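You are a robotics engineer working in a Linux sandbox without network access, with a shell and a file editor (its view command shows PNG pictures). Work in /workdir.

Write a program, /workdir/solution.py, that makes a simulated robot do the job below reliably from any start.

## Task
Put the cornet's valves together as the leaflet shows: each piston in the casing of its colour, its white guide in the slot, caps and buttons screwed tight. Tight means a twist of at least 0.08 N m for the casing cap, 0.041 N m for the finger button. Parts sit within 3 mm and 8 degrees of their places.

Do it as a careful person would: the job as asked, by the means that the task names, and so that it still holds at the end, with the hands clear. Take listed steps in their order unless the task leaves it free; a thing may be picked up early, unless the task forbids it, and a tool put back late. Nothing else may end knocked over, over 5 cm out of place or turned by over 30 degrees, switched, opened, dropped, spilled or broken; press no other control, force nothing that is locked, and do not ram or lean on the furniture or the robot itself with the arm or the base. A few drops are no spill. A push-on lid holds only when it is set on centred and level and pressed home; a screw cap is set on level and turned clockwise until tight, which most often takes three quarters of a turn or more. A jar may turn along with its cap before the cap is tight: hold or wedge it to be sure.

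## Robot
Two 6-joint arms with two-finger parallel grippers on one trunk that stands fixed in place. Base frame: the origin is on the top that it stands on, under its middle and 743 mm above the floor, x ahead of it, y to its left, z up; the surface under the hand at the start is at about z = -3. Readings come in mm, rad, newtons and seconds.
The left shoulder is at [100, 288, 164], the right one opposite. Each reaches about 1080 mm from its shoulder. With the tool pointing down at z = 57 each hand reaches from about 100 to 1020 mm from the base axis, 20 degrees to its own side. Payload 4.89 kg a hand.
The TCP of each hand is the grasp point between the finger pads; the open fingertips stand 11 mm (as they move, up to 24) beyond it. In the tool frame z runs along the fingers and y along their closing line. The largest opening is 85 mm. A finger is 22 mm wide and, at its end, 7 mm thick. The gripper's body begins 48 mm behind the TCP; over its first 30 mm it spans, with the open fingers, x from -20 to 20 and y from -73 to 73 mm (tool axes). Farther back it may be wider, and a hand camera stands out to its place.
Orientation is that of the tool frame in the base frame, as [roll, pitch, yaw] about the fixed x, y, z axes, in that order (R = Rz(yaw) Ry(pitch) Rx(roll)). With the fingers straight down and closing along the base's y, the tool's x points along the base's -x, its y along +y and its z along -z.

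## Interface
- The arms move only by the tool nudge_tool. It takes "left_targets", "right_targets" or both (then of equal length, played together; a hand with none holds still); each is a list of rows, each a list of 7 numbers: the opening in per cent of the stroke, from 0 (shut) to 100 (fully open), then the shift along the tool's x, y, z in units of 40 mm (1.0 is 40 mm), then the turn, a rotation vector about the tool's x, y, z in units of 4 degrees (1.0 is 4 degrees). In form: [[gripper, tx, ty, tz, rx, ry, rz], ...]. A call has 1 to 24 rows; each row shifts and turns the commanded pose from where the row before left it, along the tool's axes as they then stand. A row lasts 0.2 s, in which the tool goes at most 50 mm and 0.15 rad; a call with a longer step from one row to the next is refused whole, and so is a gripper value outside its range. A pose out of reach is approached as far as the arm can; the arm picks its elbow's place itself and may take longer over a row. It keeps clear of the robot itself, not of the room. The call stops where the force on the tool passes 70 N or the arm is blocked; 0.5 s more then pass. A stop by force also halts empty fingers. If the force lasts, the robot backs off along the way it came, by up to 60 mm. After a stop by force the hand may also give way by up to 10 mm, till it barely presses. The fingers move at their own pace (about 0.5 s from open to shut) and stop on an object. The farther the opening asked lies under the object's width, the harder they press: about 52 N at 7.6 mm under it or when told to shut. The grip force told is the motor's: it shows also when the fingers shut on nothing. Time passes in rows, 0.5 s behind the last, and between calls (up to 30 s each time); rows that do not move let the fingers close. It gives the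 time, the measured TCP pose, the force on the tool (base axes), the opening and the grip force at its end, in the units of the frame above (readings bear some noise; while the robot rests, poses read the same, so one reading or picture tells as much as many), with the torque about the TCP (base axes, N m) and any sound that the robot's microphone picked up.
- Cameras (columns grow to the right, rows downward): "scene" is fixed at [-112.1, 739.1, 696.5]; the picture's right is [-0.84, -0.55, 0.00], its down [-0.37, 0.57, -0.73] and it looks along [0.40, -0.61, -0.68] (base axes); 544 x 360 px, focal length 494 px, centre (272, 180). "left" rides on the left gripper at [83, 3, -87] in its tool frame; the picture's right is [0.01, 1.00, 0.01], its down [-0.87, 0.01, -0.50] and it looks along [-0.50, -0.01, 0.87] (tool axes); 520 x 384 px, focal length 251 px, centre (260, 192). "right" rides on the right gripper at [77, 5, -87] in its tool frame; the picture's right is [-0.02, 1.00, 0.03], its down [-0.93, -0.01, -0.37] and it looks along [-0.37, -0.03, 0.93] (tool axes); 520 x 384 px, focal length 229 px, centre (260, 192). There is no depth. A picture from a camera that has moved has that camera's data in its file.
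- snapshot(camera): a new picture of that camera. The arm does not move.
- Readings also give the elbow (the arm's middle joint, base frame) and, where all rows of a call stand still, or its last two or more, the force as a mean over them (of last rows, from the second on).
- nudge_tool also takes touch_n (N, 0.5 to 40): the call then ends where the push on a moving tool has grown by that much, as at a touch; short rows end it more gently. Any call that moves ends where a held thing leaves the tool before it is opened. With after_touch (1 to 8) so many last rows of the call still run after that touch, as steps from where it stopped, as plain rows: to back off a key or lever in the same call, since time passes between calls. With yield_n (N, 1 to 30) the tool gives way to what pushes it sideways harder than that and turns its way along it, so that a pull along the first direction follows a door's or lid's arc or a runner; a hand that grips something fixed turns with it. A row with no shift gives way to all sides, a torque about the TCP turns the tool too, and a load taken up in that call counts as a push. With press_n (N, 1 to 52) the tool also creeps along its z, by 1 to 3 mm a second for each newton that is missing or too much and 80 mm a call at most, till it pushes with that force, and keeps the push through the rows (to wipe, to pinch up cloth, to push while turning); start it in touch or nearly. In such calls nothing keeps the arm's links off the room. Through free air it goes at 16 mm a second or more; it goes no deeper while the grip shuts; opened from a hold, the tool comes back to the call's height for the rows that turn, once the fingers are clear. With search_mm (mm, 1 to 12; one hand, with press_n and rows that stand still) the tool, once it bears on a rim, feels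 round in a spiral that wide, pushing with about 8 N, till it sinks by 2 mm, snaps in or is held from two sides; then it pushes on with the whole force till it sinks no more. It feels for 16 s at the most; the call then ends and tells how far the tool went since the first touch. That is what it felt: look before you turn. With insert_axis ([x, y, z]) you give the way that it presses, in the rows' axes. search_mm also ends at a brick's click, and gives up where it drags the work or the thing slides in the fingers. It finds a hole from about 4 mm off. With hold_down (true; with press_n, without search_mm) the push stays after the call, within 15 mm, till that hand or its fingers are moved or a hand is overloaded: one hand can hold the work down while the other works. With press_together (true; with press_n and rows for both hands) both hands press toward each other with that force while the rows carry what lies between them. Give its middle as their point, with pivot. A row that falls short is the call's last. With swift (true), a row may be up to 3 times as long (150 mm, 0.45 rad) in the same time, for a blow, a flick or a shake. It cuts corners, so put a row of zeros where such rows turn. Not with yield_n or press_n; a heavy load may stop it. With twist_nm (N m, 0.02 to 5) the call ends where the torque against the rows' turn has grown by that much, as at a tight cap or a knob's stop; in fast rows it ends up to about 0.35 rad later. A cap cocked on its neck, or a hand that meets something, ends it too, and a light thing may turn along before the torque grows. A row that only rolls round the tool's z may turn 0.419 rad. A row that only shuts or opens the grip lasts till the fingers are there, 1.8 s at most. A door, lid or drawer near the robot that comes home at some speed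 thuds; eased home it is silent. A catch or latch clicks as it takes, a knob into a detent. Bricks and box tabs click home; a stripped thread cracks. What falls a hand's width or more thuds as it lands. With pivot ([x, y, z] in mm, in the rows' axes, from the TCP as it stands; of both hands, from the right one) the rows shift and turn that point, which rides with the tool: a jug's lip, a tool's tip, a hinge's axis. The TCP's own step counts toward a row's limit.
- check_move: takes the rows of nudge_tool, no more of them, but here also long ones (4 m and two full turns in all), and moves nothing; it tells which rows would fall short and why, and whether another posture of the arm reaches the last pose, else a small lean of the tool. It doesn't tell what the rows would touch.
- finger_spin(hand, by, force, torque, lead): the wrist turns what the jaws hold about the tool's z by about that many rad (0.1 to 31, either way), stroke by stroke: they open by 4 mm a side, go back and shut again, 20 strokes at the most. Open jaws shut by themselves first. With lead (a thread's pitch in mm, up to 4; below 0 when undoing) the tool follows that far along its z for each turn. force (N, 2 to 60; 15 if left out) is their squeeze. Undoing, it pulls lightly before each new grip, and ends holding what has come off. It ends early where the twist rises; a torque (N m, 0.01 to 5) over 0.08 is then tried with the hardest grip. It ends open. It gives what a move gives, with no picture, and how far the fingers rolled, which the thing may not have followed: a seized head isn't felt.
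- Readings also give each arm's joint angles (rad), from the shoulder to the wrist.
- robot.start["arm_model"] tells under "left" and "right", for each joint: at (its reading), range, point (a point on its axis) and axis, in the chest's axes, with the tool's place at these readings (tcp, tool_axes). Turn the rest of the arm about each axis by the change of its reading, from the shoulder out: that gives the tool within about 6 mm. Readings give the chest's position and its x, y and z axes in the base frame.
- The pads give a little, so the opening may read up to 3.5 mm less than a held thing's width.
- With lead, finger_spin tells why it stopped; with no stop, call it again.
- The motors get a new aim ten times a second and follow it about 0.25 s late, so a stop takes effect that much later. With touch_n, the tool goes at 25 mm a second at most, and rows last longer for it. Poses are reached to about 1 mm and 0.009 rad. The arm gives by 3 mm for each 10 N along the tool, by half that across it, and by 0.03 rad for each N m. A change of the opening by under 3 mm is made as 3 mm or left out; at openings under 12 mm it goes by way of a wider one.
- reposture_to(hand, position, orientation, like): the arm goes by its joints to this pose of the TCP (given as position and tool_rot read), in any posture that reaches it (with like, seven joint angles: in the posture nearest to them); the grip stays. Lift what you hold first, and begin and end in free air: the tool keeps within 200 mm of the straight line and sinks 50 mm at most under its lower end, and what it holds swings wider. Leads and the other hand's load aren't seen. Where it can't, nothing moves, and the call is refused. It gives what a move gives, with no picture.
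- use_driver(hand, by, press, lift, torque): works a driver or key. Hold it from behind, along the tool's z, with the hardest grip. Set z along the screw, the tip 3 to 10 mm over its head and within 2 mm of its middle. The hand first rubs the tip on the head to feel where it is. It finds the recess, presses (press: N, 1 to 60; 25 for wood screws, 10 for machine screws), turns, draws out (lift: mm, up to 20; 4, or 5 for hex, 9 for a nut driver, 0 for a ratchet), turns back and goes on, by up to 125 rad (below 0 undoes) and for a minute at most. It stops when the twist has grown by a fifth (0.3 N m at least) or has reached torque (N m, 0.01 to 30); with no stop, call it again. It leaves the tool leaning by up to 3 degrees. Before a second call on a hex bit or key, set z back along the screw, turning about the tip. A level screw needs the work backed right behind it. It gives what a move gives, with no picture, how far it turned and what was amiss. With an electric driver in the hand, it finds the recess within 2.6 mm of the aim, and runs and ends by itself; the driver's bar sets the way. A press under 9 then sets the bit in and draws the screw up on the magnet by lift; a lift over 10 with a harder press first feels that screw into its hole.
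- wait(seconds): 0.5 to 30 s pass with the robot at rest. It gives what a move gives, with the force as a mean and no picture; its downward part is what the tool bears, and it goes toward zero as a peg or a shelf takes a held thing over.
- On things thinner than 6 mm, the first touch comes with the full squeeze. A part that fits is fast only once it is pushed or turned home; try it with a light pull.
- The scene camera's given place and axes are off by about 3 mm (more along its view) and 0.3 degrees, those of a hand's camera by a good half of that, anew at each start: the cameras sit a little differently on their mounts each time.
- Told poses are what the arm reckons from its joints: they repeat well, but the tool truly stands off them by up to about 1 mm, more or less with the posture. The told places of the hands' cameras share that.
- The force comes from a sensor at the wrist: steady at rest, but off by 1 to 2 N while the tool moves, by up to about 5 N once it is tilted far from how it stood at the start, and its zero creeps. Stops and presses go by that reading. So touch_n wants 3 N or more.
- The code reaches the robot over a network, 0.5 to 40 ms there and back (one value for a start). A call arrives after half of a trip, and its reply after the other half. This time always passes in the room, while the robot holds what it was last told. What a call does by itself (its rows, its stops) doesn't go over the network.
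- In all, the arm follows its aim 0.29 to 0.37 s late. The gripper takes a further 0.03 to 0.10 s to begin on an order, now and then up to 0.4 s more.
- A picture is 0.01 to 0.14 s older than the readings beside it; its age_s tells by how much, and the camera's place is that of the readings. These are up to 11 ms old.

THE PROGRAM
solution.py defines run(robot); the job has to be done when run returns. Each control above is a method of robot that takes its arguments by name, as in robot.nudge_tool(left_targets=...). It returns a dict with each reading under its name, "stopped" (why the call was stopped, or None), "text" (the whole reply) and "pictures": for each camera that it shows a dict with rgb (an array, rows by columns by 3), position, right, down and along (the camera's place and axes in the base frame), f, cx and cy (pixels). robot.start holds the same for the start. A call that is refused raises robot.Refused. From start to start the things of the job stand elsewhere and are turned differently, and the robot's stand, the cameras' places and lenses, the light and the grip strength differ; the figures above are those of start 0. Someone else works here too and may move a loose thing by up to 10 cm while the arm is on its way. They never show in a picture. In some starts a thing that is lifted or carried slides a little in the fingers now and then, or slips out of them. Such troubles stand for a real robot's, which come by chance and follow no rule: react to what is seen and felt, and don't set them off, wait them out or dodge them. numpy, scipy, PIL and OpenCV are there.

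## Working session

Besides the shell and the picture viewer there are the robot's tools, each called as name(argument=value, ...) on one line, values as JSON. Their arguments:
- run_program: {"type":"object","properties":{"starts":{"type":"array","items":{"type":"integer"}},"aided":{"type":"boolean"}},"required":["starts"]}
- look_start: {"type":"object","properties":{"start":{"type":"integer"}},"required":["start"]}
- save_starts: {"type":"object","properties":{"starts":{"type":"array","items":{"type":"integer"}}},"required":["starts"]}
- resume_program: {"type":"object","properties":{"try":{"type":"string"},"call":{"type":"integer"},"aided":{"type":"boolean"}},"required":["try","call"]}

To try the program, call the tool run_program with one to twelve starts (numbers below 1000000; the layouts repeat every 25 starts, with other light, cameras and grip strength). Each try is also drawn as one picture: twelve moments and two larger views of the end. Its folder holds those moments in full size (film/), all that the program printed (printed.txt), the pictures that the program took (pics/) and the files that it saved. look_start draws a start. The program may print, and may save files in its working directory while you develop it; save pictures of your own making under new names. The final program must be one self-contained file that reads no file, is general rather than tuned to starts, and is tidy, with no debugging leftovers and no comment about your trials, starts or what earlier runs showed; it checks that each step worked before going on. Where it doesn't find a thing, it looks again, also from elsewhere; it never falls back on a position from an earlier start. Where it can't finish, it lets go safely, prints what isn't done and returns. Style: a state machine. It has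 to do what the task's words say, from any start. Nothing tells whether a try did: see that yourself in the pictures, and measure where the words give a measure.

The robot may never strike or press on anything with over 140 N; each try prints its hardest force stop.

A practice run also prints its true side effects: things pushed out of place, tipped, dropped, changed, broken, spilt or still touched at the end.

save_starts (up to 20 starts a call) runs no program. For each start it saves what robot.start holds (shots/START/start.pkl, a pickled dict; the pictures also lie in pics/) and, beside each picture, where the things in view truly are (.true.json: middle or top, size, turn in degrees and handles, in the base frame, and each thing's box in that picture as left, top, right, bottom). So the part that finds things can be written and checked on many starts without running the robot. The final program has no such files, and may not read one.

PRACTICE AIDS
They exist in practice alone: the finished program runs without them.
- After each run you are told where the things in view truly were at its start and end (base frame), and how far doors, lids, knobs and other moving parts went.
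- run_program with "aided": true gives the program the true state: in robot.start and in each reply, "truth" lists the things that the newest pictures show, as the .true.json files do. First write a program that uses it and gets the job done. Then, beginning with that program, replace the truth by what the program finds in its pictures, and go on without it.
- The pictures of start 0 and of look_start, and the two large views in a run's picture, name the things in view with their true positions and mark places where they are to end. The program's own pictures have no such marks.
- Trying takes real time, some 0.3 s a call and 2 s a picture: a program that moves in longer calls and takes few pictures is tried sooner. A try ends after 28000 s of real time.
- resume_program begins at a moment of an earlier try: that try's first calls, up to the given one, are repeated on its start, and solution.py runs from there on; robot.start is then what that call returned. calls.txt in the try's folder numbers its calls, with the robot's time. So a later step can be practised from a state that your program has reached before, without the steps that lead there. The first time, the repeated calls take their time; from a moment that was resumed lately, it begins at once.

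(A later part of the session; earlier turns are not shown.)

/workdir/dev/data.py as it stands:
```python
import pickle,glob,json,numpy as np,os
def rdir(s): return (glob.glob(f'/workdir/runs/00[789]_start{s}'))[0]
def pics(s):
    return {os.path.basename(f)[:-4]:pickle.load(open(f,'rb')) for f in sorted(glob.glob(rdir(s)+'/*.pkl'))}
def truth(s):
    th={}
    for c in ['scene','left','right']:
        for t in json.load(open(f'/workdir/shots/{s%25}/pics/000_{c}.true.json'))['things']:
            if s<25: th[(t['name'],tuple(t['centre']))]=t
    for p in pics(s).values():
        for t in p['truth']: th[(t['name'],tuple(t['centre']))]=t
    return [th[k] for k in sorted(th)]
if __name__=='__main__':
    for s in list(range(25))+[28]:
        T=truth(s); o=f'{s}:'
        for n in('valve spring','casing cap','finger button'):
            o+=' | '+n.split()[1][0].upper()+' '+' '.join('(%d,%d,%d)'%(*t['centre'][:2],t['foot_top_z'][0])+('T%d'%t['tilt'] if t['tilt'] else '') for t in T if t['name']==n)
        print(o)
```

```bash
cd /workdir && cat dev/src/e_fixtures.py dev/src/f_parts.py
```

```text
# ------------------------------------------------------------------------ finding the fixed things

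def feature_points(views):
    """Places in the room of features that are recognised in two views."""
    sift, found, points = cv2.SIFT_create(), [], [np.zeros((0, 3))]
    for view in views:
        grey = cv2.normalize(view.shade, None, 0, 255, cv2.NORM_MINMAX, cv2.CV_8U)
        spots, looks = sift.detectAndCompute(grey, view.clear_of().astype(np.uint8))
        if len(spots) > 2:
            sights = np.c_[(cv2.KeyPoint_convert(spots) - view.middle) / view.focal, np.ones(len(spots))]
            found.append((view.camera.p, unit(sights) @ view.camera.R.T, looks))
    for (eye_a, rays_a, looks_a), (eye_b, rays_b, looks_b) in itertools.combinations(found, 2):
        pairs = [(best.queryIdx, best.trainIdx) for best, second in cv2.BFMatcher().knnMatch(looks_a, looks_b, 2)
                 if best.distance < 0.8 * second.distance]
        if pairs:
            a, b = rays_a[[i for i, _ in pairs]], rays_b[[j for _, j in pairs]]
            normal = np.cross(a, b)
            depth = dot(np.cross(eye_b - eye_a, b), normal) / np.maximum(dot(normal, normal), 1e-9)
            meet = (np.abs(unit(normal) @ (eye_b - eye_a)) < 5) & (norm(normal) > 0.2) & (depth > 60) & (depth < 700)
            points.append((eye_a + depth[:, None] * a)[meet])
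    return np.concatenate(points)


def find_leaflet(views, level):
    """The pose of the leaflet's face, or None: the leaning plane with most features, and the sheet's outline in it."""
    points = feature_points(views)
    points = points[points[:, 2] > level + 25]
    if len(points) < 30:
        return None
    a, b, c = points[np.random.default_rng(0).integers(len(points), size=(3, 2000))]
    backs = unit(np.cross(b - a, c - a))
    backs *= -np.sign(backs[:, 2:])
    on_plane = (np.abs(backs @ points.T - dot(backs, a)[:, None]) < 6) & (np.abs(backs[:, 2:] + 0.5) < 0.3)
    points = points[on_plane[np.argmax(on_plane.sum(1))]]
    if len(points) < 25:
        return None
    back = np.linalg.svd(points - points.mean(0), full_matrices=False)[2][2]
    back *= -np.sign(back[2])
    left = unit(np.cross(UP, back))
    up, half = np.cross(back, left), np.array(LEAFLET_HALF)
    middle = points.mean(0)
    face = Pose(middle + (half[1] - (middle[2] - level) / up[2]) * up, np.stack([left, up, back], 1))
    span = np.percentile(face.into(points)[:, 0], (4, 96))
    shifts = np.arange(span[1] - half[0] - 10, span[0] + half[0] + 10, 2.0)
    if not len(shifts):
        return None
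    contrast = 0
    for side in (-half[0], half[0]):
        line = face.out(grid(shifts + side, np.linspace(-140, 140, 30)))
        seen = 0
        for view in views:
            colour, clear = blur(np.dstack([view.shade, 2 * view.tint]), 1), view.clear_of()
            jump = norm(view.sample(colour, line + 3 * left) - view.sample(colour, line - 3 * left))
            seen = seen + view.sample(clear, line)[..., None] * np.dstack([np.minimum(jump, 0.3), np.ones(jump.shape)])
        contrast = contrast + seen[..., 0].sum(1) / (seen[..., 1].sum(1) + 5)
    return face.shifted(shifts[np.argmax(contrast)] * left)


def match_print(views, leaflet):
    """Spots of the leaflet's print matched between views: spot numbers, view numbers and pixels."""
    sheet = leaflet.out(grid(np.arange(-205, 205), np.arange(-143, 143)))
    flats, usable = [], []
    for view in views:
        flat = view.sample(view.shade, sheet)
        flats.append(blur(flat, 1.2) - blur(flat, 5))
        facing = dot(unit(sheet - view.camera.p), leaflet.R[:, 2]) > 0.3
        clear = (view.sample(view.clear_of(), sheet) > 0.99) & facing
        usable.append(cv2.erode(clear.astype(np.uint8), np.ones((39, 39)), borderValue=0) > 0)
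    count = np.sum(usable, 0)
    mean = (np.sum(np.multiply(flats, usable), 0) / np.maximum(count, 1)).astype(np.float32)
    spots = cv2.goodFeaturesToTrack(mean, 150, 0.03, 12, mask=(count > 2).astype(np.uint8), blockSize=9)
    matches = []
    for spot, (column, row) in enumerate([] if spots is None else spots[:, 0].astype(int)):
        seen_in = [i for i in range(len(views)) if usable[i][row, column]]
        nearest = min(seen_in, key=lambda i: norm(views[i].camera.p - sheet[row, column]))
        patch = flats[nearest][row - 10:row + 11, column - 10:column + 11]
        found = []
        for i in seen_in:
            likeness = cv2.matchTemplate(flats[i][row - 19:row + 20, column - 19:column + 20], patch, cv2.TM_CCOEFF_NORMED)
            a, b = np.unravel_index(likeness.argmax(), likeness.shape)
            if likeness[a, b] > 0.85 and 0 < a < 18 and 0 < b < 18:
                shift = np.array([a, b]) - 9 + peak_offset(likeness[a - 1:a + 2, b - 1:b + 2])
                found.append((spot, i, views[i].project(sheet[row, column] + leaflet.R[:, :2] @ shift)))
        matches += found if len(found) > 2 else []
    return matches


def peak_offset(c):
    """Where the top of a 3 x 3 patch lies, from its middle."""
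    mixed = (c[2, 2] + c[0, 0] - c[2, 0] - c[0, 2]) / 4
    curve = [[c[2, 1] + c[0, 1] - 2 * c[1, 1], mixed], [mixed, c[1, 2] + c[1, 0] - 2 * c[1, 1]]]
    return np.clip(-np.linalg.pinv(curve) @ [c[2, 1] - c[0, 1], c[1, 2] - c[1, 0]] / 2, -1, 1)


def pad_offset(views):
    """How far the camera has to be shifted for the edges of the finger pads to appear where they do."""
    view, edges = views[0], sum(edge_tensor(np.sqrt(view.rgb.mean(-1, keepdims=True)), 0.7) for view in views)
    y, tip = view.opening / 2, fingertip(view.opening)
    outline, outward = (array[:, [2, 0, 1]] for array in border((y + 1.75, tip - 36.8), (y + 7.1, tip - 2.5), 1.3))
    weights = np.tile(1 + 4 * np.abs(outward[:, 2]), 2)
    points, ways = (np.r_[array, array * [1, -1, 1]] for array in (outline + PAD_HALF_WIDTH * EX, np.cross(outward, EX)))
    return maximise(lambda shifts: view.read_edges(edges, view.tool.out(points - shifts[:, None]), ways @ view.tool.R.T)[0] @ weights,
                    np.zeros(3), (1.5, 1, 2), 10, 400)[0]


def calibrate_camera(views, leaflet):
    """Finds a camera's mount error from the leaflet's print and the finger pads. Gives the refined leaflet, or None."""
    mount_error, scale = views[0].mount_error, np.array([2, 2, 2, 0.004, 0.004, 0.004])
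    for pad_weight in (0, 3, 3):
        matches = match_print(views, leaflet)
        if len(matches) < 40:
            return None
        spots, seen_in, pixels = (np.array(column) for column in zip(*matches))
        spots = np.unique(spots, return_inverse=True)[1]
        sights = unit(np.c_[(pixels - views[0].middle) / views[0].focal, np.ones(len(pixels))])
        by_pads = mount_error[:3] + np.clip(pad_offset(views), -1.5, 1.5)

        def triangulate(error):
            mount_error[:] = error * scale
            cameras = Pose.stack([view.camera for view in views])[seen_in]
            rays = np.einsum("nij,nj->ni", cameras.R, sights)
            aside = np.eye(3) - rays[:, :, None] * rays[:, None]
            normal, right = np.zeros((spots.max() + 1, 3, 3)), np.zeros((spots.max() + 1, 3, 1))
            np.add.at(normal, spots, aside)
            np.add.at(right, spots, aside @ cameras.p[..., None])
            points = np.linalg.solve(normal, right)[..., 0]
            ways = unit(points[spots] - cameras.p)
            misses = np.einsum("nij,nj->ni", aside, ways).ravel() * views[0].focal
            return points, np.r_[misses, 0.3 * error, np.tile(0.2 * pad_weight * (mount_error[:3] - by_pads), 40)]

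        fit = least_squares(lambda error: triangulate(error)[1], mount_error / scale, loss="soft_l1", f_scale=0.2)
        local = leaflet.into(triangulate(fit.x)[0])
        plane = least_squares(lambda c: local[:, 2] - c[0] - local[:, :2] @ c[1:], np.zeros(3), loss="cauchy").x
        leaflet = Pose(leaflet.out(plane[0] * UP), leaflet.R @ Rotation.from_rotvec([plane[2], -plane[1], 0]).as_matrix())
    return leaflet


BENCH_AREA = ((-40, -560), (660, 560))


def wood_map(view, bench):
    """How much warmer than the table each pixel is, from 0 to 1, times its weight; and that weight."""
    clear = view.clear_of(bench.uprights())
    spots = grid(*(np.arange(low, high, 12) for low, high in zip(*BENCH_AREA)), bench.level)
    warmth = view.tint @ np.float32([1, 0.25])
    on_table = view.sample(warmth, spots)[view.sample(clear, spots) > 0.99]
    if len(on_table) < 50:
        return np.zeros((*clear.shape, 2), np.float32)
    limit = max(np.median(on_table) + 0.1, 0.04)
    return np.dstack([np.clip((warmth - limit) / 0.1 + 0.5, 0, 1) * clear, clear])


def mean_over(views, maps, points, doubt=0.3):
    """The weighted mean over the views of maps that hold (value times weight, weight)."""
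    seen = sum(view.sample(image, points) for view, image in zip(views, maps))
    return seen[..., 0] / (seen[..., 1] + doubt)


def find_boards(views, bench):
    """Puts the cornet, the piston rack and the tray on the bench. Tells whether they were found."""
    maps = [wood_map(view, bench) for view in views]
    spots = grid(*(np.arange(low, high, 3) for low, high in zip(*BENCH_AREA)), bench.level + 8)
    wood = cv2.morphologyEx((mean_over(views, maps, spots) > 0.65).astype(np.uint8), cv2.MORPH_OPEN, disc(1))
    cores, count = ndimage.label(cv2.erode(ndimage.binary_fill_holes(wood).astype(np.uint8), disc(10), borderValue=0))
    boards = []
    for label in range(1, count + 1):
        corners = cv2.boxPoints(cv2.minAreaRect(spots[cores == label][:, :2].astype(np.float32))).astype(float)
        short, long = sorted((corners[1] - corners[0], corners[2] - corners[1]), key=norm)
        if 30 < norm(short) < 110 and norm(long) > 80:
            boards.append((norm(long) + 63, np.r_[corners.mean(0), bench.level], float(bearing(long))))
    if len(boards) < 3:
        return False
    (length, middle, lie), *others = sorted(boards, key=lambda board: -board[0])[:3]
    size = length / (2 * CORNET_BOARD[1][1])
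    block = grid(np.arange(-75, 76, 10), (-12, 12), RACK_BLOCK[1][2] - 3)
    racks = [(Fixture(middle - turn(UP, lie + yaw) @ (np.mean(RACK_BOARD, 0) * [size, size, 0]), wrap(lie + yaw), size), i)
             for i, (_, middle, lie) in enumerate(others) for yaw in (0, 180)]
    bench.rack, i = max(racks, key=lambda rack: sum(colour_strengths(views, rack[0].at((x, 0, RACK_FLOOR + 55))).max()
                                                    for x in (-RACK_PITCH, 0, RACK_PITCH)) + mean_over(views, maps, rack[0].at(block)).mean())
    bench.cornet = max((Fixture(middle, wrap(lie + yaw), size) for yaw in (-90, 90)),
                       key=lambda cornet: cornet.frame.into(bench.rack.origin)[1])     # the rack is at the mouthpiece's end
    bench.tray = Fixture(others[1 - i][1], bench.cornet.yaw + wrap(2 * (others[1 - i][2] - bench.cornet.yaw)) / 2)
    for band in (8, 3, 1.5):
        maps = [wood_map(view, bench) for view in views]
        bench.cornet = fit_board(views, maps, bench.cornet, CORNET_BOARD, band, True)
        bench.level = bench.cornet.origin[2]
        for name, corners, size in (("rack", RACK_BOARD, bench.size), ("tray", TRAY_BOARD, 1.0)):
            board = getattr(bench, name)
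            board = Fixture(np.r_[board.origin[:2], bench.level], board.yaw, size)
            setattr(bench, name, fit_board(views, maps, board, corners, band, False))
    return True


def fit_board(views, maps, board, corners, band, any_size):
    """Moves a board till its outline parts wood from table in all views."""
    edge, outward = border(*corners, 14)

    def score(rows):
        frames, inner, outer = Pose(rows[:, :3], turn(UP, rows[:, 3])), 0, 0
        ways = outward @ np.swapaxes(frames.R, 1, 2)
        for view, wood in zip(views, maps):
            far_side = dot(board.frame.into(view.camera.p) - edge * board.size, outward) < 0
            outline = frames.out((edge + np.outer(far_side, UP) * corners[1][2]) * rows[:, 4, None, None])
            inner, outer = inner + view.sample(wood, outline - band * ways), outer + view.sample(wood, outline + band * ways)
        return ((inner[..., 0] + 0.5) / (inner[..., 1] + 1) - (outer[..., 0] + 0.5) / (outer[..., 1] + 1)).mean(1)

    spread = band * np.array([0.7, 0.7, 0.5 * any_size, 0.25, 0.003 * any_size])
    best = maximise(score, [*board.origin, board.yaw, board.size], spread, 6, 120)[0]
    return Fixture(best[:3], best[3], best[4])


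def colour_strengths(views, points):
    """How red, green and blue the place looks in most of the views that show it."""
    directions = unit([[0.95, 0.3], [-0.9, 0.4], [-0.3, -0.95]])
    strengths = [np.zeros(3)]
    for view in views:
        tints = view.sample(view.tint, points).reshape(-1, 2)
        for tint in tints[view.sample(view.clear_of(), points).ravel() > 0.99]:
            strengths.append(min(norm(tint), 0.6) * (directions @ unit(tint) > 0.9))
    return np.percentile(strengths, 40, axis=0)


# ---------------------------------------------------------------------------- recognising the parts

# What a probe adds to the evidence: weights of the edge along it, of any edge, of tangled edges; and a constant.
EDGE, QUIET, TANGLED = np.array([[1.5, -0.5, 0, -0.22], [0, -0.5, 0, 0.13], [0, 0, 0.6, -0.17]])
VIEW_ANGLES = np.arange(0, 181, 4)


@functools.cache
def probes(kind):
    """Where a part shows edges and where it shows none, in a frame whose x is turned toward the camera.

    Gives the probes' places, directions and scoring, and their weights for each angle between axis and sight.
    """
    rows = []

    def ring(height, radius, scoring, weight, outside=False, step=3.0):
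        ways = heading(np.linspace(0, 360, max(8, round(2 * math.pi * radius / step)), endpoint=False))
        rows.extend((radius * way + height * UP, np.cross(UP, way), scoring, weight * 2 * math.pi * radius / len(ways), outside) for way in ways)

    for height, radius, weight in kind.rings:
        ring(height, radius, EDGE, weight)
    for height, radius in kind.plain:
        ring(height, radius, QUIET, 1, step=5)
    for low, high, radius in kind.sections:
        count = max(3, round((high - low) / 5))
        for height, sign in itertools.product(np.linspace(low, high, 2 * count + 1)[1::2], (-1, 1)):
            rows.append(((0, sign * radius, height), UP, EDGE, (high - low) / count, False))
            rows.append(((0, sign * (radius + 3.5), height), UP, QUIET, (high - low) / count, True))
            if kind is SPRING:
                rows.extend(((x, sign * y, height), EY, TANGLED, 3, False) for x, y in ((0, 5), (4, 2), (-4, 2)))
        ring(low - 2.5, radius + 2.5, QUIET, 1, True, 5)
        ring(high + 2.5, radius + 2.5, QUIET, 1, True, 5)
    if kind is BUTTON:
        ring(6, 5.5, TANGLED, 1)
    places, ways, scoring, lengths, outside = (np.array(column, float) for column in zip(*rows))
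    sights = heading(VIEW_ANGLES)[:, [1, 2, 0]]
    rays = places[:, None] + sights[:, None, None] * np.arange(-40, 40, 0.5)[:, None]
    gaps = distance_to([Cone(low * UP, high * UP, radius) for low, high, radius in kind.sections], rays)
    shown = np.where(outside, gaps.min(-1) > 2.3, (gaps[..., 80:].min(-1) > -0.25) | (scoring[:, 2] > 0) & (kind is SPRING))
    return places - kind.height / 2 * UP, ways, scoring, shown * lengths * norm(np.cross(ways, sights[:, None]))


def evidence(views, kind, size, centres, axes, smear=0.0):
    """How strongly the views speak for a part at each of these centres; axes is one axis or one for each centre."""
    places, ways, scoring, weights = probes(kind)
    total = 0
    for view in views:
        sight = unit(view.camera.p - centres)
        side = unit(np.cross(axes, sight) + 1e-6)
        frames = np.stack([np.cross(side, axes), side, axes + 0 * side], -2)
        edges = view.edges(round(2 * smear * view.focal / norm(view.camera.p - centres.mean(0))) / 2)
        along, strength, tangle, clear = view.read_edges(edges, centres[:, None] + size * places @ frames, ways @ frames)
        values = along * scoring[:, 0] + strength * scoring[:, 1] + tangle * scoring[:, 2] + clear * scoring[:, 3]
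        index = angle_between(axes, sight)[:, None] / VIEW_ANGLES[1] * 0.9999
        below = index[:, 0].astype(int)
        total = total + dot(values, weights[below] * (1 - index % 1) + weights[below + 1] * (index % 1))
    return total / len(views)


def refine(views, part, shift, lean, supports=()):
    """The part moved and tilted, by about that many mm and degrees, to where it matches best; and the evidence for it.

    With supports, it has to rest on them.
    """
    sideways = np.radians(across(part.axis))
    hull = part.spheres()[:, :3] - part.centre

    def score(rows, smear):
        centres, tilts = part.centre + rows[:, :3], rows[:, 3:] @ sideways
        total = evidence(views, part.kind, part.size, centres, unit(part.axis + tilts), smear)
        if supports:
            turns = Rotation.from_rotvec(np.cross(part.axis, unit(part.axis + tilts))).as_matrix()
            gaps = distance_to(supports, Pose(centres, turns).out(hull), 12.0).min(-1)
            total -= 6 * np.maximum(np.abs(gaps) - 1.2, 0) + np.minimum(norm(rows[:, 3:]) * 0.4, 3)
        return total

    best, spread = np.zeros(5), np.r_[np.broadcast_to(shift, 3), lean, lean]
    for smear, share in ((0.8, 1), (0, 0.35)):
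        best, strength = maximise(lambda rows: score(rows, smear), best, share * spread, 5, 100)
    return replace(part, centre=part.centre + best[:3], axis=unit(part.axis + best[3:] @ sideways)), strength


def resting_height(kind, axis):
    """How high a part's centre is over its lowest point."""
    return np.max([radius * norm(axis[..., :2]) - (height - kind.height / 2) * axis[..., 2]
                   for *ends, radius in kind.sections for height in ends], 0)


def resting_axes(kind):
    """The ways that a part may stand, lie or lean, in groups."""
    if kind is PISTON:
        return [[UP], heading(np.arange(0, 360, 8))]
    if kind is SPRING:
        return [[UP], heading(np.arange(0, 180, 15))]
    leaning = unit(UP + 0.45 * heading(np.arange(0, 360, 45)))
    return [[UP], [-UP], heading(np.arange(0, 360, 24)), np.r_[leaning, -leaning]]


def best_guess(views, bench, spot, kind, axes, reach):
    """The best match for a part that rests near a spot with one of these axes, and the evidence for it."""
    floor = spot * [1, 1, 0] + grid(*[np.arange(-reach, reach + 1, 2)] * 2).reshape(-1, 3)
    floor[:, 2] = bench.floor(floor)
    axes = np.repeat(axes, len(floor), 0)
    centres = np.resize(floor, axes.shape) + bench.size * np.outer(resting_height(kind, axes), UP)
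    scores = evidence(views, kind, bench.size, centres, axes, 1.0)
    return Part(kind, bench.size, centres[np.argmax(scores)], axes[np.argmax(scores)]), scores.max()


def recognise(views, bench, spot, kinds=SMALL_KINDS, reach=10.0):
    """The parts that may be near a spot, with the evidence for each, the likeliest first."""
    supports = [solid for solid in bench.fixed() if solid.distance(spot) < 80]
    found = [refine(views, best_guess(views, bench, spot, kind, axes, reach)[0], (1.5, 1.5, 2), 7, supports)
             for kind in kinds for axes in resting_axes(kind)]
    return sorted(found, key=lambda fit: -fit[1])
```

```bash
cd /workdir && cat dev/src/m_arm.py; cat dev/e12.py; cat dev/aid.py
```

```text
# ---------------------------------------------------------------------------------- moving the arms

class Setback(Exception):
    """A step did not work out; the state machine goes on from what it then sees and feels."""


TRAVEL_MARGIN = 12.0
OVER_LOOSE_PARTS = 58.0
SELF_MARGIN = 28.0
SHOULDER_ROOM = 90.0
SHOULDER_TUCKED_IN = 0.25   # from this swing on, the shoulder is turned away from the work
TRAVEL_WEIGHTS = np.array([1.0, 1.0, 0.8, 0.5, 0.5, 0.15])


def parked(swing):
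    """Joint angles with the arm drawn back and the hand high over the table."""
    return np.array([swing, -0.3, 1.15, 0.85, math.pi / 2, 0.0])


class Arm:
    """One arm with its gripper and camera. It keeps track of the commanded pose, which rows are relative to."""

    def __init__(self, robot, readings, bench, name):
        self.robot, self.readings, self.bench, self.name, self.side = robot, readings, bench, name, SIDES[name]
        self.aim, self.opening = self.pose, min(self.gap, FULL_OPENING)
        self.other = None
        self.held = None        # the part in the fingers, in the tool frame
        self.mount_error = np.zeros(6)

    def read(self, what):
        return np.array(self.readings[f"{self.name}_{what}"], float)

    @property
    def pose(self):
        return Pose(self.read("position"), Rotation.from_euler("xyz", self.read("tool_rot")).as_matrix())

    @property
    def gap(self):
        return float(self.read("finger_gap"))

    @property
    def joints(self):
        return joint_angles(self.side, self.aim)

    def links(self):
        return arm_shape(self.side, self.joints)[1]

    def look(self):
        self.readings.update(self.robot.wait(seconds=0.8))
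        picture = self.robot.snapshot(camera=self.name)["pictures"][self.name]
        arms = [Cone(a - r * unit(b - a), b + r * unit(b - a), r + 8) for arm in (self, self.other) for a, b, r in arm.links()[:3]]
        return View(picture, self.pose, min(self.gap, FULL_OPENING), self.mount_error, arms)

    # Plain moves

    def follow(self, path, opening=None, **limits):
        """Plays the poses, with one opening or one for each. Gives why it stopped early, or None."""
        openings = np.broadcast_to(self.opening if opening is None else opening, len(path))
        for first in range(0, len(path), 24):
            rows = []
            for i in range(first, min(first + 24, len(path))):
                spin = Rotation.from_matrix(self.aim.R.T @ path.R[i]).as_rotvec()
                rows.append(np.r_[100 * openings[i] / FULL_OPENING, self.aim.into(path.p[i]) / 40, np.degrees(spin) / 4].tolist())
                self.aim, self.opening = path[i], float(openings[i])
            try:
                reply = self.robot.nudge_tool(**{f"{self.name}_targets": rows}, **limits)
            except self.robot.Refused as refusal:
                self.aim = self.pose
                raise Setback(f"a move was refused: {refusal}")
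            self.readings.update(reply)
            if reply["stopped"] or norm(self.pose.p - self.aim.p) > 6 or np.abs(self.pose.R - self.aim.R).max() > 0.06:
                self.aim = self.pose
                return reply["stopped"] or "the arm fell short"
        return None

    def move(self, goal, step=20.0, opening=None, **limits):
        return self.follow(line_between(self.aim, goal, step), opening, **limits)

    def grip(self, opening):
        self.follow(Pose.stack([self.aim] * 3), opening)

    def go(self, path):
        """Follows a path through free air."""
        stopped = self.follow(path, self.opening)
        if stopped:
            raise Setback(f"the {self.name} arm was stopped on its way: {stopped}")

    def fine_aim(self, goal, point):
        """The joints move in small steps. Gives the pose to ask for, near the goal, that places a point of the tool best."""
        now = joint_angles(self.side, self.pose)
        nearby = np.array(list(itertools.product((-1, 0, 1), (-1, 0, 1), (-1, 0, 1), range(-2, 3), range(-2, 3), (0,))))
        steps = (np.rint((joint_angles(self.side, goal) - now) / JOINT_STEP) + nearby) * JOINT_STEP
        poses = arm_shape(self.side, now + steps)[0]
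        miss = norm((poses.out(point) - goal.out(point)) * [1, 1, 0.3]) ** 2 + (60 * norm(poses.R[..., 2] - goal.R[:, 2])) ** 2
        return arm_shape(self.side, self.joints + steps[np.argmin(miss)])[0]

    # Room to move

    def hand(self, opening, held=None):
        return np.concatenate([hand_spheres(opening)] + ([held.spheres()] if held else []))

    def body(self, joints, hand):
        """Centres and radii of spheres round the hand, the wrist and the long links."""
        tool, links = arm_shape(self.side, joints)
        wrist = np.concatenate([beads(*link, 4) for link in links[5:]], -2)
        rest = np.concatenate([beads(*link, count) for link, count in zip(links[2:5], (9, 3, 9))], -2)
        return (tool.out(hand[:, :3]), hand[:, 3]), (wrist[..., :3], wrist[..., 3]), (rest[..., :3], rest[..., 3])

    def least_swing(self, solids):
        """How far outward the arm may swing before its shoulder, which then comes forward, gets near something."""
        swings = np.arange(SHOULDER_TUCKED_IN, -2.0, -0.02)
        shoulder = beads(*arm_shape(self.side, np.outer(swings, np.eye(6)[0]))[1][1], 4)[..., :3]
        free = (distance_to(solids, shoulder, SHOULDER_ROOM).min(-1) >= SHOULDER_ROOM) & bool(self.bench.cornet)
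        return swings[max(np.cumprod(free).sum() - 1, 0)]

    def can_stand(self, joints, hand):
        """Which of these postures keep the joints in range and the arm off the robot and the bench."""
        fine = ((joints > JOINT_LOW) & (joints < JOINT_HIGH)).all(-1)
        solids = self.bench.solids()
        fine &= joints[:, 0] > min(self.least_swing(solids), self.joints[0] - 0.002)
        if fine.any():
            groups, links = self.body(joints[fine], hand), arm_shape(self.side, joints[fine])[1]
            pairs = [(group, MAST) for group in groups] + list(itertools.product(groups[:2], links[:3]))
            spare = [(distance_to_segment(centres, start[..., None, :], end[..., None, :]) - radii - radius).min(-1) - SELF_MARGIN
                     for (centres, radii), (start, end, radius) in pairs]
            spare += [(distance_to(solids, centres, 80.0) - radii).min(-1) - 18 for centres, radii in groups[1:]]
            fine[fine] = np.min(spare, 0) > 0
        return fine

    def passes(self, joints, hand, links):
        """Which of these postures keep clear of these links of the other arm."""
        gaps = [(distance_to_segment(centres, start, end) - radii - radius).min(-1)
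                for centres, radii in self.body(joints, hand) for start, end, radius in links]
        return np.min(gaps, 0) > 32

    @staticmethod
    def clearance(poses, hand, solids):
        return (distance_to(solids, poses.out(hand[:, :3]), 60.0) - hand[:, 3]).min(-1)

    def sweep(self, start, end):
        """Joint angles from start to end, about a row apart."""
        count = 1
        while True:
            joints = np.linspace(start, end, count + 1)
            poses = arm_shape(self.side, joints)[0]
            turns = Rotation.from_matrix(np.swapaxes(poses.R[:-1], 1, 2) @ poses.R[1:]).magnitude()
            excess = max(norm(np.diff(poses.p, axis=0)).max() / 36, turns.max() / 0.13)
            if excess <= 1:
                return joints
            count = math.ceil(count * excess)

    def route(self, goal):
        """A free way to these joint angles through a small roadmap whose edges are checked when needed, or None."""
        hand, solids = self.hand(min(self.gap, FULL_OPENING), self.held), self.bench.solids()
        ends = arm_shape(self.side, np.array([self.joints, goal]))[0]
        rng = np.random.default_rng(0)
        stops = [ends] + [ends.shifted(rise * UP) for rise in (30, 70, 130, 200, 280, 360)] + [ends.backed(50), ends.backed(120)]
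        stops.append(Pose(rng.uniform((180, -400, 240), (600, 400, 480), (30, 3)), tool_axes(rng.uniform(-120, 120, 30))))
        stops = Pose.stack(stops)
        nodes, margins = joint_angles(self.side, stops), self.clearance(stops, hand, solids)
        usable = self.can_stand(nodes, hand) & (margins > TRAVEL_MARGIN)
        usable[usable] = self.passes(nodes[usable], hand, self.other.links())
        cramped, usable[:2] = not usable[0], True
        nodes, margins = nodes[usable], np.minimum(margins[usable] - 1.5, TRAVEL_MARGIN)
        costs, checked = norm((nodes[:, None] - nodes) * TRAVEL_WEIGHTS) + 0.05, set()

        def is_free(a, b):
            joints = np.linspace(nodes[a], nodes[b], 3 * len(self.sweep(nodes[a], nodes[b])))[1:]
            under_way = joints[norm((joints - nodes[0]) * TRAVEL_WEIGHTS) > 0.06 * cramped]
            return (self.clearance(arm_shape(self.side, joints)[0], hand, solids).min() > min(margins[a], margins[b])
                    and self.can_stand(under_way, hand).all() and self.passes(under_way, hand, self.other.links()).all())

        for _ in range(150):
            before, chain = dijkstra(costs, indices=1, return_predecessors=True)[1], [0]
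            while chain[-1] != 1:
                if before[chain[-1]] < 0:
                    return None
                chain.append(before[chain[-1]])
            for a, b in zip(chain, chain[1:]):
                if (a, b) not in checked and not is_free(a, b):
                    costs[a, b] = costs[b, a] = 0
                    break
                checked.add((a, b))
            else:
                return arm_shape(self.side, np.concatenate([self.sweep(nodes[a], nodes[b])[1:] for a, b in zip(chain, chain[1:])]))[0]
        return None

    def robot_agrees(self, path):
        """Asks the robot whether it reaches the path, thinned to one call."""
        rows, last = [], self.aim
        for i in np.unique(np.linspace(0, len(path) - 1, 24).round().astype(int)):
            spin = np.degrees(Rotation.from_matrix(last.R.T @ path.R[i]).as_rotvec())
            rows.append(np.r_[100 * self.opening / FULL_OPENING, last.into(path.p[i]) / 40, spin / 4].tolist())
            last = path[i]
        try:
            return "fall short" not in self.robot.check_move(**{f"{self.name}_targets": rows})["text"]
        except self.robot.Refused:
            return False

    def park(self, suits=lambda links: True):
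        """Lifts the arm out of the way, to a posture whose links suit. Tells whether there was one."""
        for swing in (0.3, 0.1, -0.1, -0.3, 0.7, -0.7, 1.1, 1.5, 2.0, 2.6):
            joints = parked(swing)
            if not suits(arm_shape(self.side, joints)[1]) or not self.can_stand(joints[None], self.hand(self.opening))[0]:
                continue
            if np.abs(joints - self.joints).max() < 0.02:
                return True
            path = self.route(joints)
            if path is not None and self.robot_agrees(path):
                self.go(path)
                return True
        return False

    def travel(self, goal, then=None):
        """Goes to the goal, from where the poses 'then' have to be in reach too. Tells whether there was a way."""
        onward = Pose.stack([goal] if then is None else [goal, then])
        joints, hand = joint_angles(self.side, onward), self.hand(min(self.gap, FULL_OPENING), self.held)
        if not self.can_stand(joints, hand).all():
            return False
        if self.other.aim.p[2] < 500 or not self.passes(joints, hand, self.other.links()).all():
            if not self.other.park(lambda links: self.passes(joints, hand, links).all()):
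                return False
        path = self.route(joints[0])
        if path is None or not self.robot_agrees(Pose.stack([path, onward])):
            return False
        self.go(path)
        return True

    # Looking closely

    def viewpoints(self, target, radius, pitches, without):
        """Poses from which the camera sees a ball round the target, the way to the camera at each, and how good the view is."""
        yaw, pitch, depth = np.array(list(itertools.product(range(0, 360, 15), pitches, (45, 70, 105, 150, 210)))).T
        poses = Pose.putting(np.c_[38 - 0.25 * depth, 0 * depth, depth], target, tool_axes(yaw, pitch))
        hand, solids = self.hand(FULL_OPENING), self.bench.solids()
        poses = poses[self.clearance(poses, hand, solids) > TRAVEL_MARGIN + 3]
        poses = poses[poses.out(hand[:, :3])[..., 2].min(-1) > self.bench.level + OVER_LOOSE_PARTS]
        poses = poses[self.can_stand(joint_angles(self.side, poses), hand)]
        sights = poses.out(CAMERA_PLACE) - target
        rim = target + radius * np.r_[heading(np.arange(0, 360, 60)), [UP]]
        rays = rim[:, None] + unit(sights[:, None] + target - rim)[:, :, None] * np.arange(8, 170, 8)[:, None]
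        hidden = distance_to(self.bench.solids(without), rays, 10.0) < 1
        for start, end, thickness in arm_shape(self.side, joint_angles(self.side, poses))[1][:3]:
            hidden |= distance_to_segment(rays, start[:, None, None], end[:, None, None]) < thickness + 5
        return poses, unit(sights), (1.02 - hidden.any(-1).mean(-1)) ** 3 / norm(sights)

    def look_around(self, target, radius, count, pitches=(-20, 0, 20, 40), without=None):
        """Takes close pictures of a place from different sides."""
        poses, sights, worth = self.viewpoints(target, radius, pitches, without)
        views = []
        for _ in range(count + 8):
            if len(views) == count or not worth.any():
                break
            best = np.argmax(worth)
            if self.travel(poses[best]):
                if self.opening < FULL_OPENING:
                    self.grip(FULL_OPENING)
                views.append(self.look())
                worth *= np.minimum(angle_between(sights, sights[best]) / 55, 1)
            worth[angle_between(sights, sights[best]) < 8] = 0
        return views
SURVEY = ((300, 158, 290, -35, 35), (340, 10, 290, 15, 45), (340, 60, 320, -5, 15), (350, 80, 310, -170, 0), (130, 140, 305, -150, 0),
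          (230, 50, 280, 0, 0), (200, 170, 280, 110, 0), (230, 270, 280, 60, 20), (330, 290, 305, 90, 20), (480, 235, 320, 110, 20))
def run(robot):
    robot=Spy(robot); rd=dict(robot.start); b=Bench(); L,R=[Arm(robot,rd,b,n) for n in SIDES]; L.other,R.other=R,L; V={}
    for a in (R,L):
        for i,(x,y,z,yaw,pitch) in enumerate(SURVEY):
            if a.travel(Pose(np.array([x,y*a.side,z],float),tool_axes(yaw*a.side,pitch))): V[a.name[0]+str(i)]=a.look()
            else: print('no way',a.name,i)
    b.leaflet=find_leaflet(list(V.values()),b.level)
    for h in 'lr': b.leaflet=calibrate_camera([v for n,v in V.items() if n[0]==h],b.leaflet)
    pickle.dump({n:dump(v) for n,v in V.items()},open('survey.pkl','wb'))
    assert find_boards(list(V.values()),b)
    T=[t for t in robot.all.values() if true_part(t,1)]; b.parts=[true_part(t,b.size) for t in T]
    out=dict(leaflet=(b.leaflet.p,b.leaflet.R),boards=[(f.origin,f.yaw,f.size) for f in(b.cornet,b.rack,b.tray)],parts=[],casings={},truth=T)
    try:
        for a in (L,R):
            out['casings'][a.name]=[dump(v) for v in a.look_around(b.cornet.at((0,0,RIM_HEIGHT+2)),10,5,(-15,0,15,30))]
            for t,p in zip(T,b.parts):
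                if p.centre[1]*a.side>0 or (p.centre[1]==0 and a is L):
                    c=p.at(62) if p.kind is PISTON else p.centre
                    vs=a.look_around(c,10,4,without=p)
                    if len(vs)<3: print('other arm',t['name'],c,len(vs)); vs+=a.other.look_around(c,10,4-len(vs),without=p)
                    out['parts'].append((t,[dump(v) for v in vs]))
    finally:
        pickle.dump(out,open('close.pkl','wb'))
        print(len(T),[k for k,t in robot.all.items() if true_part(t,1) and t not in T],rd['t'],time.process_time())

import pickle,time
def dump(v): return dict(pic=dict(rgb=v.rgb,position=v.told.p,right=v.told.R[:,0],down=v.told.R[:,1],along=v.told.R[:,2],f=v.focal,cx=v.middle[0]+.5,cy=v.middle[1]+.5),tool=(v.tool.p,v.tool.R),opening=v.opening,arms=[(a.start,a.start+a.axis*a.length,a.radius) for a in v.arms],err=v.mount_error.copy(),truth=getattr(v,'truth',None))
class Spy:
    def __init__(s,robot): s.r=robot; s.start=robot.start; s.Refused=robot.Refused; s.truth=robot.start.get('truth') or []; s.all={(t['name'],tuple(t['centre'])):t for t in s.truth}
    def __getattr__(s,n):
        def f(**k):
            r=getattr(s.r,n)(**k)
            if n=='snapshot': s.truth=r.get('truth') or []; s.all.update({(t['name'],tuple(t['centre'])):t for t in s.truth})
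            return r
        return f
_look=Arm.look
def look(self):
    v=_look(self); v.truth=self.robot.truth; return v
Arm.look=look
def true_part(t,k):
    kind={'spring':SPRING,'piston':PISTON,'cap':CAP,'button':BUTTON}.get(t['name'].split()[-1])
    if kind and t['name'].split()[0] in('valve','casing','finger')+COLOURS: return Part(kind,k,np.array(t['centre'],float),UP*(-1 if t['tilt']>120 else 1))
```

```bash
cd /workdir && cat dev/lab.py dev/t_det.py dev/t_rec.py dev/ed.py; cat dev/fake.py; ls; ls runs 2>/dev/null | tail -5
```

```text
import sys,glob,pickle,time,os
sys.path.insert(0,'/workdir/dev')
import data
for f in sorted(glob.glob('/workdir/dev/src/*.py')): exec(compile(open(f).read(),f,'exec'))
np.set_printoptions(suppress=True,linewidth=200,precision=2)
def old_views(s):
    err={h:np.zeros(6) for h in 'lr'}; out={}
    for n,p in data.pics(s).items():
        if n=='sc': continue
        side=1 if n[0]=='l' else -1; T=Pose(p['tcp'],p['R']); O=Pose(np.array([520,-290.*side,400]),tool_axes(0))
        arms=[Cone(a-r*unit(b-a),b+r*unit(b-a),r+8) for sd,t in((side,T),(-side,O)) for a,b,r in arm_shape(sd,joint_angles(sd,t))[1][:3]]
        out[n]=View(p,T,p['gap'],err[n[0]],arms)
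    return out
def tile(ims,cols,name='/workdir/dev/m.png'):
    H=max(i.shape[0] for i in ims);W=max(i.shape[1] for i in ims)
    out=np.zeros((-(-len(ims)//cols)*H,cols*W,3),np.uint8)
    for k,i in enumerate(ims): out[k//cols*H:k//cols*H+i.shape[0],k%cols*W:k%cols*W+i.shape[1]]=i if i.ndim==3 else i[...,None]
    cv2.imwrite(name,out)
def pmap(f,xs):
    import multiprocessing as mp
    cv2.setNumThreads(1)
    with mp.Pool(2) as P: return P.map(f,xs,1)
def undump(d,err): return View(d['pic'],Pose(*d['tool']),d['opening'],err,[Cone(*a) for a in d['arms']])
def views(s):
    fs=sorted(glob.glob(f'/workdir/runs/*_start{s}/survey.pkl'))
    if not fs: return old_views(s)
    err={h:np.zeros(6) for h in 'lr'}
    return {n:undump(d,err[n[0]]) for n,d in pickle.load(open(fs[-1],'rb')).items()}
def calibrated(s):
    V=views(s); (p,R),e=pickle.load(open('/workdir/dev/cal.pkl','rb'))[s]; b=Bench(); b.leaflet=Pose(p,R)
    for h in 'lr': V[h+'0'].mount_error[:]=e[h]
    return V,b
def undump2(d):
    v=undump(d,d['err']); v.truth=d.get('truth'); return v
def closeups(s):
    d=pickle.load(open(sorted(glob.glob(f'/workdir/runs/*_start{s}/close.pkl'))[-1],'rb')); b=Bench(); b.leaflet=Pose(*d['leaflet']); b.cornet,b.rack,b.tray=[Fixture(*f) for f in d['boards']]; b.level=b.cornet.origin[2]
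    return b,d
def true_bench(s):
    B=pickle.load(open('/workdir/dev/boards.pkl','rb')); C=pickle.load(open('/workdir/dev/cal.pkl','rb'))
    t=Bench(); t.cornet,t.rack,t.tray=[Fixture(*f) for f in B[s]]; t.leaflet=Pose(*C[s][0]); T=data.truth(s)
    t.level=float([x for x in T if x['name']=='leaflet'][0]['foot_top_z'][0]); t.tray=replace(t.tray,yaw=t.cornet.yaw)
    for f in(t.cornet,t.rack,t.tray): f.origin[2]=t.level
    K={'spring':SPRING,'piston':PISTON,'cap':CAP,'button':BUTTON}
    for x in T:
        w=x['name'].split()
        if w[-1] in K and w[0] in('valve','casing','finger')+COLOURS:
            t.parts.append(Part(K[w[-1]],t.size,np.array(x['centre'],float),turn(heading(x['yaw']),x['tilt'])@UP,*((w[0],heading(x['yaw']-90)) if w[1]=='piston' else ())))
    return t
def crop(v,c,r=26,n=120,pts=None,gain=True):
    uv=v.project(c); k=n/2/(r*v.focal/norm(v.camera.p-c)); up=unit(v.project(c+UP)-uv); M=k*np.array([[-up[1],up[0]],[-up[0],-up[1]]]); M=np.c_[M,n/2-M@uv]
    im=cv2.warpAffine(v.rgb[...,::-1],M,(n,n),flags=cv2.INTER_CUBIC)
    if gain: im=(255*(im/255.)**min(1,np.log(.42)/np.log(np.median(im)/255+.01))).astype(np.uint8)
    if pts is not None:
        for p in v.project(pts)@M[:,:2].T+M[:,2]:
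            x,y=np.rint(p).astype(int)
            if 0<=x<n and 0<=y<n: im[y,x]=(255,0,255)
    return im
def survey(s): return [undump2(x) for x in pickle.load(open(sorted(glob.glob(f'/workdir/runs/*_start{s}/survey.pkl'))[-1],'rb')).values()]
SET=[2,3,5,9,12,14,21,22,24]
exec(open('dev/lab.py').read())
def one(s):
    b,d=closeups(s); b.level=true_bench(s).level; V=survey(s); g=grid(*(np.arange(low, high, 3) for low, high in zip(*BENCH_AREA))); g[...,2]=b.floor(g); t0=time.time()
    M=[]
    for v in V:
        c=v.clear_of(b.uprights()); M.append(np.dstack([v.edges(1.5)[...,3]*c,c]))
    S=np.max([mean_over(V,M,g+h*UP,1.) for h in(6,12,20)],0)
    pk=(S==ndimage.maximum_filter(S,7))&(S>.05); C=g[pk][np.argsort(-S[pk])][:70]; R=[]
    for c in C:
        vs=sorted([v for v,m in zip(V,M) if v.sample(m,c+8*UP)[1]>.9],key=lambda v:norm(v.camera.p-c))[:8]
        if vs: R.append(max([best_guess(vs,b,c,k,[UP],10) for k in SMALL_KINDS],key=lambda f:f[1]))
    R.sort(key=lambda f:-f[1]); T=[t for t in d['truth'] if 'piston' not in t['name']]; o=''
    for i,(p,sc) in enumerate(R):
        t=[t for t in T if norm((p.centre-t['centre'])[:2])<12]
        if t: o+=' [%d]%s%s>%s%d'%(i,t[0]['name'].split()[1][0],t[0]['tilt'] or '',p.kind.name[0],sc); T.remove(t[0])
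        elif i<14: o+=' %s%d'%(p.kind.name[0],sc)
    print(s,o,len(T),'%.1f'%(time.time()-t0))
pmap(one,SET)
exec(open('dev/lab.py').read())
def nm(p): return p.kind.name[0]+'%d'%p.tilt
def one(s):
  b,d=closeups(s); out=[]; b.level=true_bench(s).level; rng=np.random.default_rng(s)
  for t,vs in d['parts']:
    n=t['name'].split()[1]; vs=[undump2(x) for x in vs]
    if n=='piston' or not any(x['centre']==t['centre'] for x in vs[-1].truth): continue
    c=np.array(t['centre']); t0=time.time(); F=recognise(vs,b,c+rng.uniform(-5,5,3)); p,sc=F[0]
    alt=[f for f in F if f[0].kind is not p.kind or (angle_between(f[0].axis,p.axis)>20 and p.kind is not SPRING)][0]
    ok=p.kind.name==n and abs(p.tilt-t['tilt'])<8 and norm(p.centre-c)<2
    if not ok: print(s,c,p.centre-c,[int(evidence([v],p.kind,p.size,p.centre[None],p.axis)[0]) for v in vs],vs[0].mount_error[:3])
    out.append((1,ok,n[0]+str(t['tilt']),nm(p),sc,nm(alt[0]),alt[1],p.centre-c,time.time()-t0,[crop(v,c,pts=p.spheres()[:,:3]) for v in vs]))
    if len(sys.argv)>1:
        C=c+45*heading(np.arange(0,360,20.)); C=[x for x in C if min(norm((x-u['centre'])[:2]) for u in d['truth'])>35 and distance_to(b.uprights(),x)>12]
        x=max(C,key=lambda x:sum(v.sample(v.edges(8),x)[3] for v in vs)); p,sc=recognise(vs,b,x)[0]
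        out.append((0,0,'-',nm(p),sc,'',0,0,0,[crop(v,p.centre,pts=p.spheres()[:,:3]) for v in vs]))
  return out
O=sum(pmap(one,[2,3,5,9,12,14,21,22,24]),[]); P=[o for o in O if o[0]]; N=sorted([o for o in O if not o[0]],key=lambda o:-o[4])
for k in 'scb':
    X=sorted([o for o in P if o[2][0]==k],key=lambda o:o[4]); print(k,np.mean([o[7] for o in X if o[1]],0),np.std([o[7] for o in X if o[1]],0),' '.join('%s%s:%d/%s:%d'%('' if o[1] else '!!'+o[2]+'>',*o[3:7]) for o in X))
print('neg',' '.join('%s:%d'%o[3:5] for o in N[:25]),'time',np.mean([o[8] for o in P]))
tile(sum([o[9] for o in [o for o in P if not o[1]][:9]+N[:9]],[]) or [np.zeros((9,9))],12)
def sub(f,a,b):
    import glob
    f=glob.glob('/workdir/dev/src/'+f+'*')[0] if '/' not in f else f
    s=open(f).read(); assert s.count(a)==1,(f,a,s.count(a)); open(f,'w').write(s.replace(a,b))
class Fake:
    class Refused(Exception): pass
    def __init__(s,st): s.start=pickle.load(open(f'/workdir/shots/{st}/start.pkl','rb')); s.d=dict(s.start); s.rows=0
    def nudge_tool(s,**kw):
        for h in SIDES:
            if h+'_targets' in kw:
                p=np.array(s.d[h+'_position']);R=Rotation.from_euler('xyz',s.d[h+'_tool_rot'])
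                for r in kw[h+'_targets']: p=p+R.apply(r[1:4])*40; R=R*Rotation.from_rotvec(np.radians(r[4:])*4); s.rows+=1
                s.d[h+'_position']=p; s.d[h+'_tool_rot']=R.as_euler('xyz'); s.d[h+'_finger_gap']=r[0]*.85
        return s.d
    def check_move(s,**kw): return dict(text='ok')
    def snapshot(s,camera): return s.start
    def wait(s,seconds): return s.d
dev
pics
runs
shots
solution.py
start0
028_start21
028_start22
028_start24
028_start3
028_start9
```

```bash
cd /workdir && cat dev/layouts.txt | cut -c1-420 | head -60
```

```text
0: | S (288,321,6) (365,354,6) (381,183,-3) | C (91,96,-3) (299,188,-3) (345,101,-3) | B (90,-99,-3) (168,-165,5) (345,-57,-3)
1: | S (141,-39,-6) (171,16,-6) (347,-32,-6) | C (150,-127,-6) (195,-252,2) (269,-392,-6) | B (245,-301,2) (255,-251,2) (421,-281,-6)
2: | S (240,339,-1) (291,-43,-1) (327,83,-1) | C (88,-69,-1) (380,53,-1) (487,-402,-1) | B (146,-167,-2)T90 (318,-346,7) (373,-427,-1)
3: | S (69,182,-4) (167,496,-4) (295,99,-4) | C (60,-246,-4) (164,-335,-4) (196,-193,4) | B (69,-146,-4) (263,24,-6)T90 (317,-257,-7)T90
4: | S (93,-3,-2) (140,3,-2) (322,151,-2) | C (164,-157,-2) (345,-334,-2) (385,-146,-2) | B (137,-251,-2) (338,-115,-2) (375,-80,-2)
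5: | S (116,4,-8) (283,263,0) (335,426,-8) | C (124,-97,-8) (230,-339,0) (348,-218,-10)T25 | B (332,-104,-8) (432,-207,-8) (438,-362,-8)T180
6: | S (331,147,-10) (372,429,-10) (392,35,-10) | C (224,-189,-2) (305,-37,-10) (374,-93,-10) | B (99,-113,-10) (165,-139,-10) (331,-90,-10)
7: | S (41,221,-5) (384,14,-5) (480,222,-5) | C (268,-386,-5) (298,-264,3) (391,-123,-5) | B (154,-277,-5) (245,-220,3) (379,-47,-5)
8: | S (305,113,-10) (319,-20,-10) (479,228,-10) | C (53,-133,-10) (106,-43,-10) (267,-307,-2) | B (136,-175,-10) (214,-316,-2) (400,-435,-10)
9: | S (122,84,-7) (346,114,-7) (370,443,-7) | C (81,-63,-7) (146,-338,-7) (321,-388,-7) | B (284,-201,0)T90 (304,38,-7) (380,-116,-7)
10: | S (51,283,-8) (112,44,-8) (123,165,-8) | C (271,-310,0) (281,-420,-8) (531,-334,-8) | B (307,-392,-8) (318,-35,-8) (349,-248,0)
11: | S (25,257,-2) (111,71,-2) (362,41,-2) | C (6,-215,-2) (149,-295,6) (350,-292,-2) | B (63,-291,-2) (223,-293,6) (263,-199,6)
12: | S (343,142,-7) (364,-104,-7) (384,113,-7) | C (51,-240,-7) (112,-133,-7) (379,-194,-7) | B (155,-236,-7)T180 (307,-325,1) (319,-420,-7)
13: | S (115,66,-7) (157,345,-7) (258,474,-7) | C (103,-113,-7) (198,-266,1) (386,-180,-7) | B (137,-266,-7) (160,57,-7) (163,-40,-7)
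14: | S (130,26,-8) (330,55,-8) (386,157,-8) | C (313,-237,-9)T24 (345,-47,-8) (404,-8,-8) | B (163,-262,-8)T180 (334,-111,-8) (362,-275,0)
15: | S (106,-30,-10) (361,33,-10) (404,340,-10) | C (144,-121,-10) (387,-173,-10) (439,-75,-10) | B (149,-148,-10)T180 (172,-286,-10) (353,-271,-2)
16: | S (83,284,0) (92,-48,0) (328,-40,0) | C (358,-106,0) (385,-236,0) (390,-16,0) | B (146,-231,0) (190,-337,8) (280,-275,0)
17: | S (166,236,8) (258,399,0) (351,-114,0) | C (77,-234,0) (149,-79,0) (384,-310,8) | B (127,-98,0) (196,57,12) (393,-366,8)
18: | S (115,294,-8) (404,136,-8) (480,314,-8) | C (128,-265,-8) (368,-450,-8) (560,-308,-8) | B (242,-294,0) (309,-316,0) (388,-396,-8)
19: | S (88,168,-8) (224,147,-8) (315,332,-8) | C (268,-329,0) (359,-167,-8) (364,-469,-8) | B (288,-131,-8) (326,-80,-8) (361,-205,-8)
20: | S (411,226,-10) (429,132,-10) (434,342,-10) | C (129,48,-10) (186,-192,-2) (410,-268,-10) | B (137,-146,-10) (179,-312,-2) (355,-201,-10)
21: | S (200,325,1) (225,370,-7) (383,57,-7) | C (126,-288,-7) (331,35,-7) (445,-264,-7) | B (256,-210,-7)T180 (257,-401,-7) (347,-389,-7)
22: | S (272,140,-2) (324,365,-2) (330,96,-2) | C (189,-490,-2) (304,10,-2) (319,-268,-3)T25 | B (100,-202,-2) (278,-312,6) (361,-280,-2)
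23: | S (125,92,-8) (163,175,-8) (258,458,-8) | C (124,-3,-8) (156,-142,-8) (483,-311,-8) | B (125,-230,-8) (290,-264,-4)T90 (358,31,-8)
24: | S (218,399,-10)T90 (340,-36,-7) (394,300,-7) | C (188,-184,-9)T27 (397,-46,-7) (418,-185,-7) | B (152,-242,-7) (233,-52,5) (333,-346,-7)
28: | S (69,182,-4) (167,496,-4) (295,99,-4) | C (60,-246,-4) (164,-335,-4) (196,-193,4) | B (69,-146,-4) (278,-4,-4)T180 (316,-257,-7)T90
```

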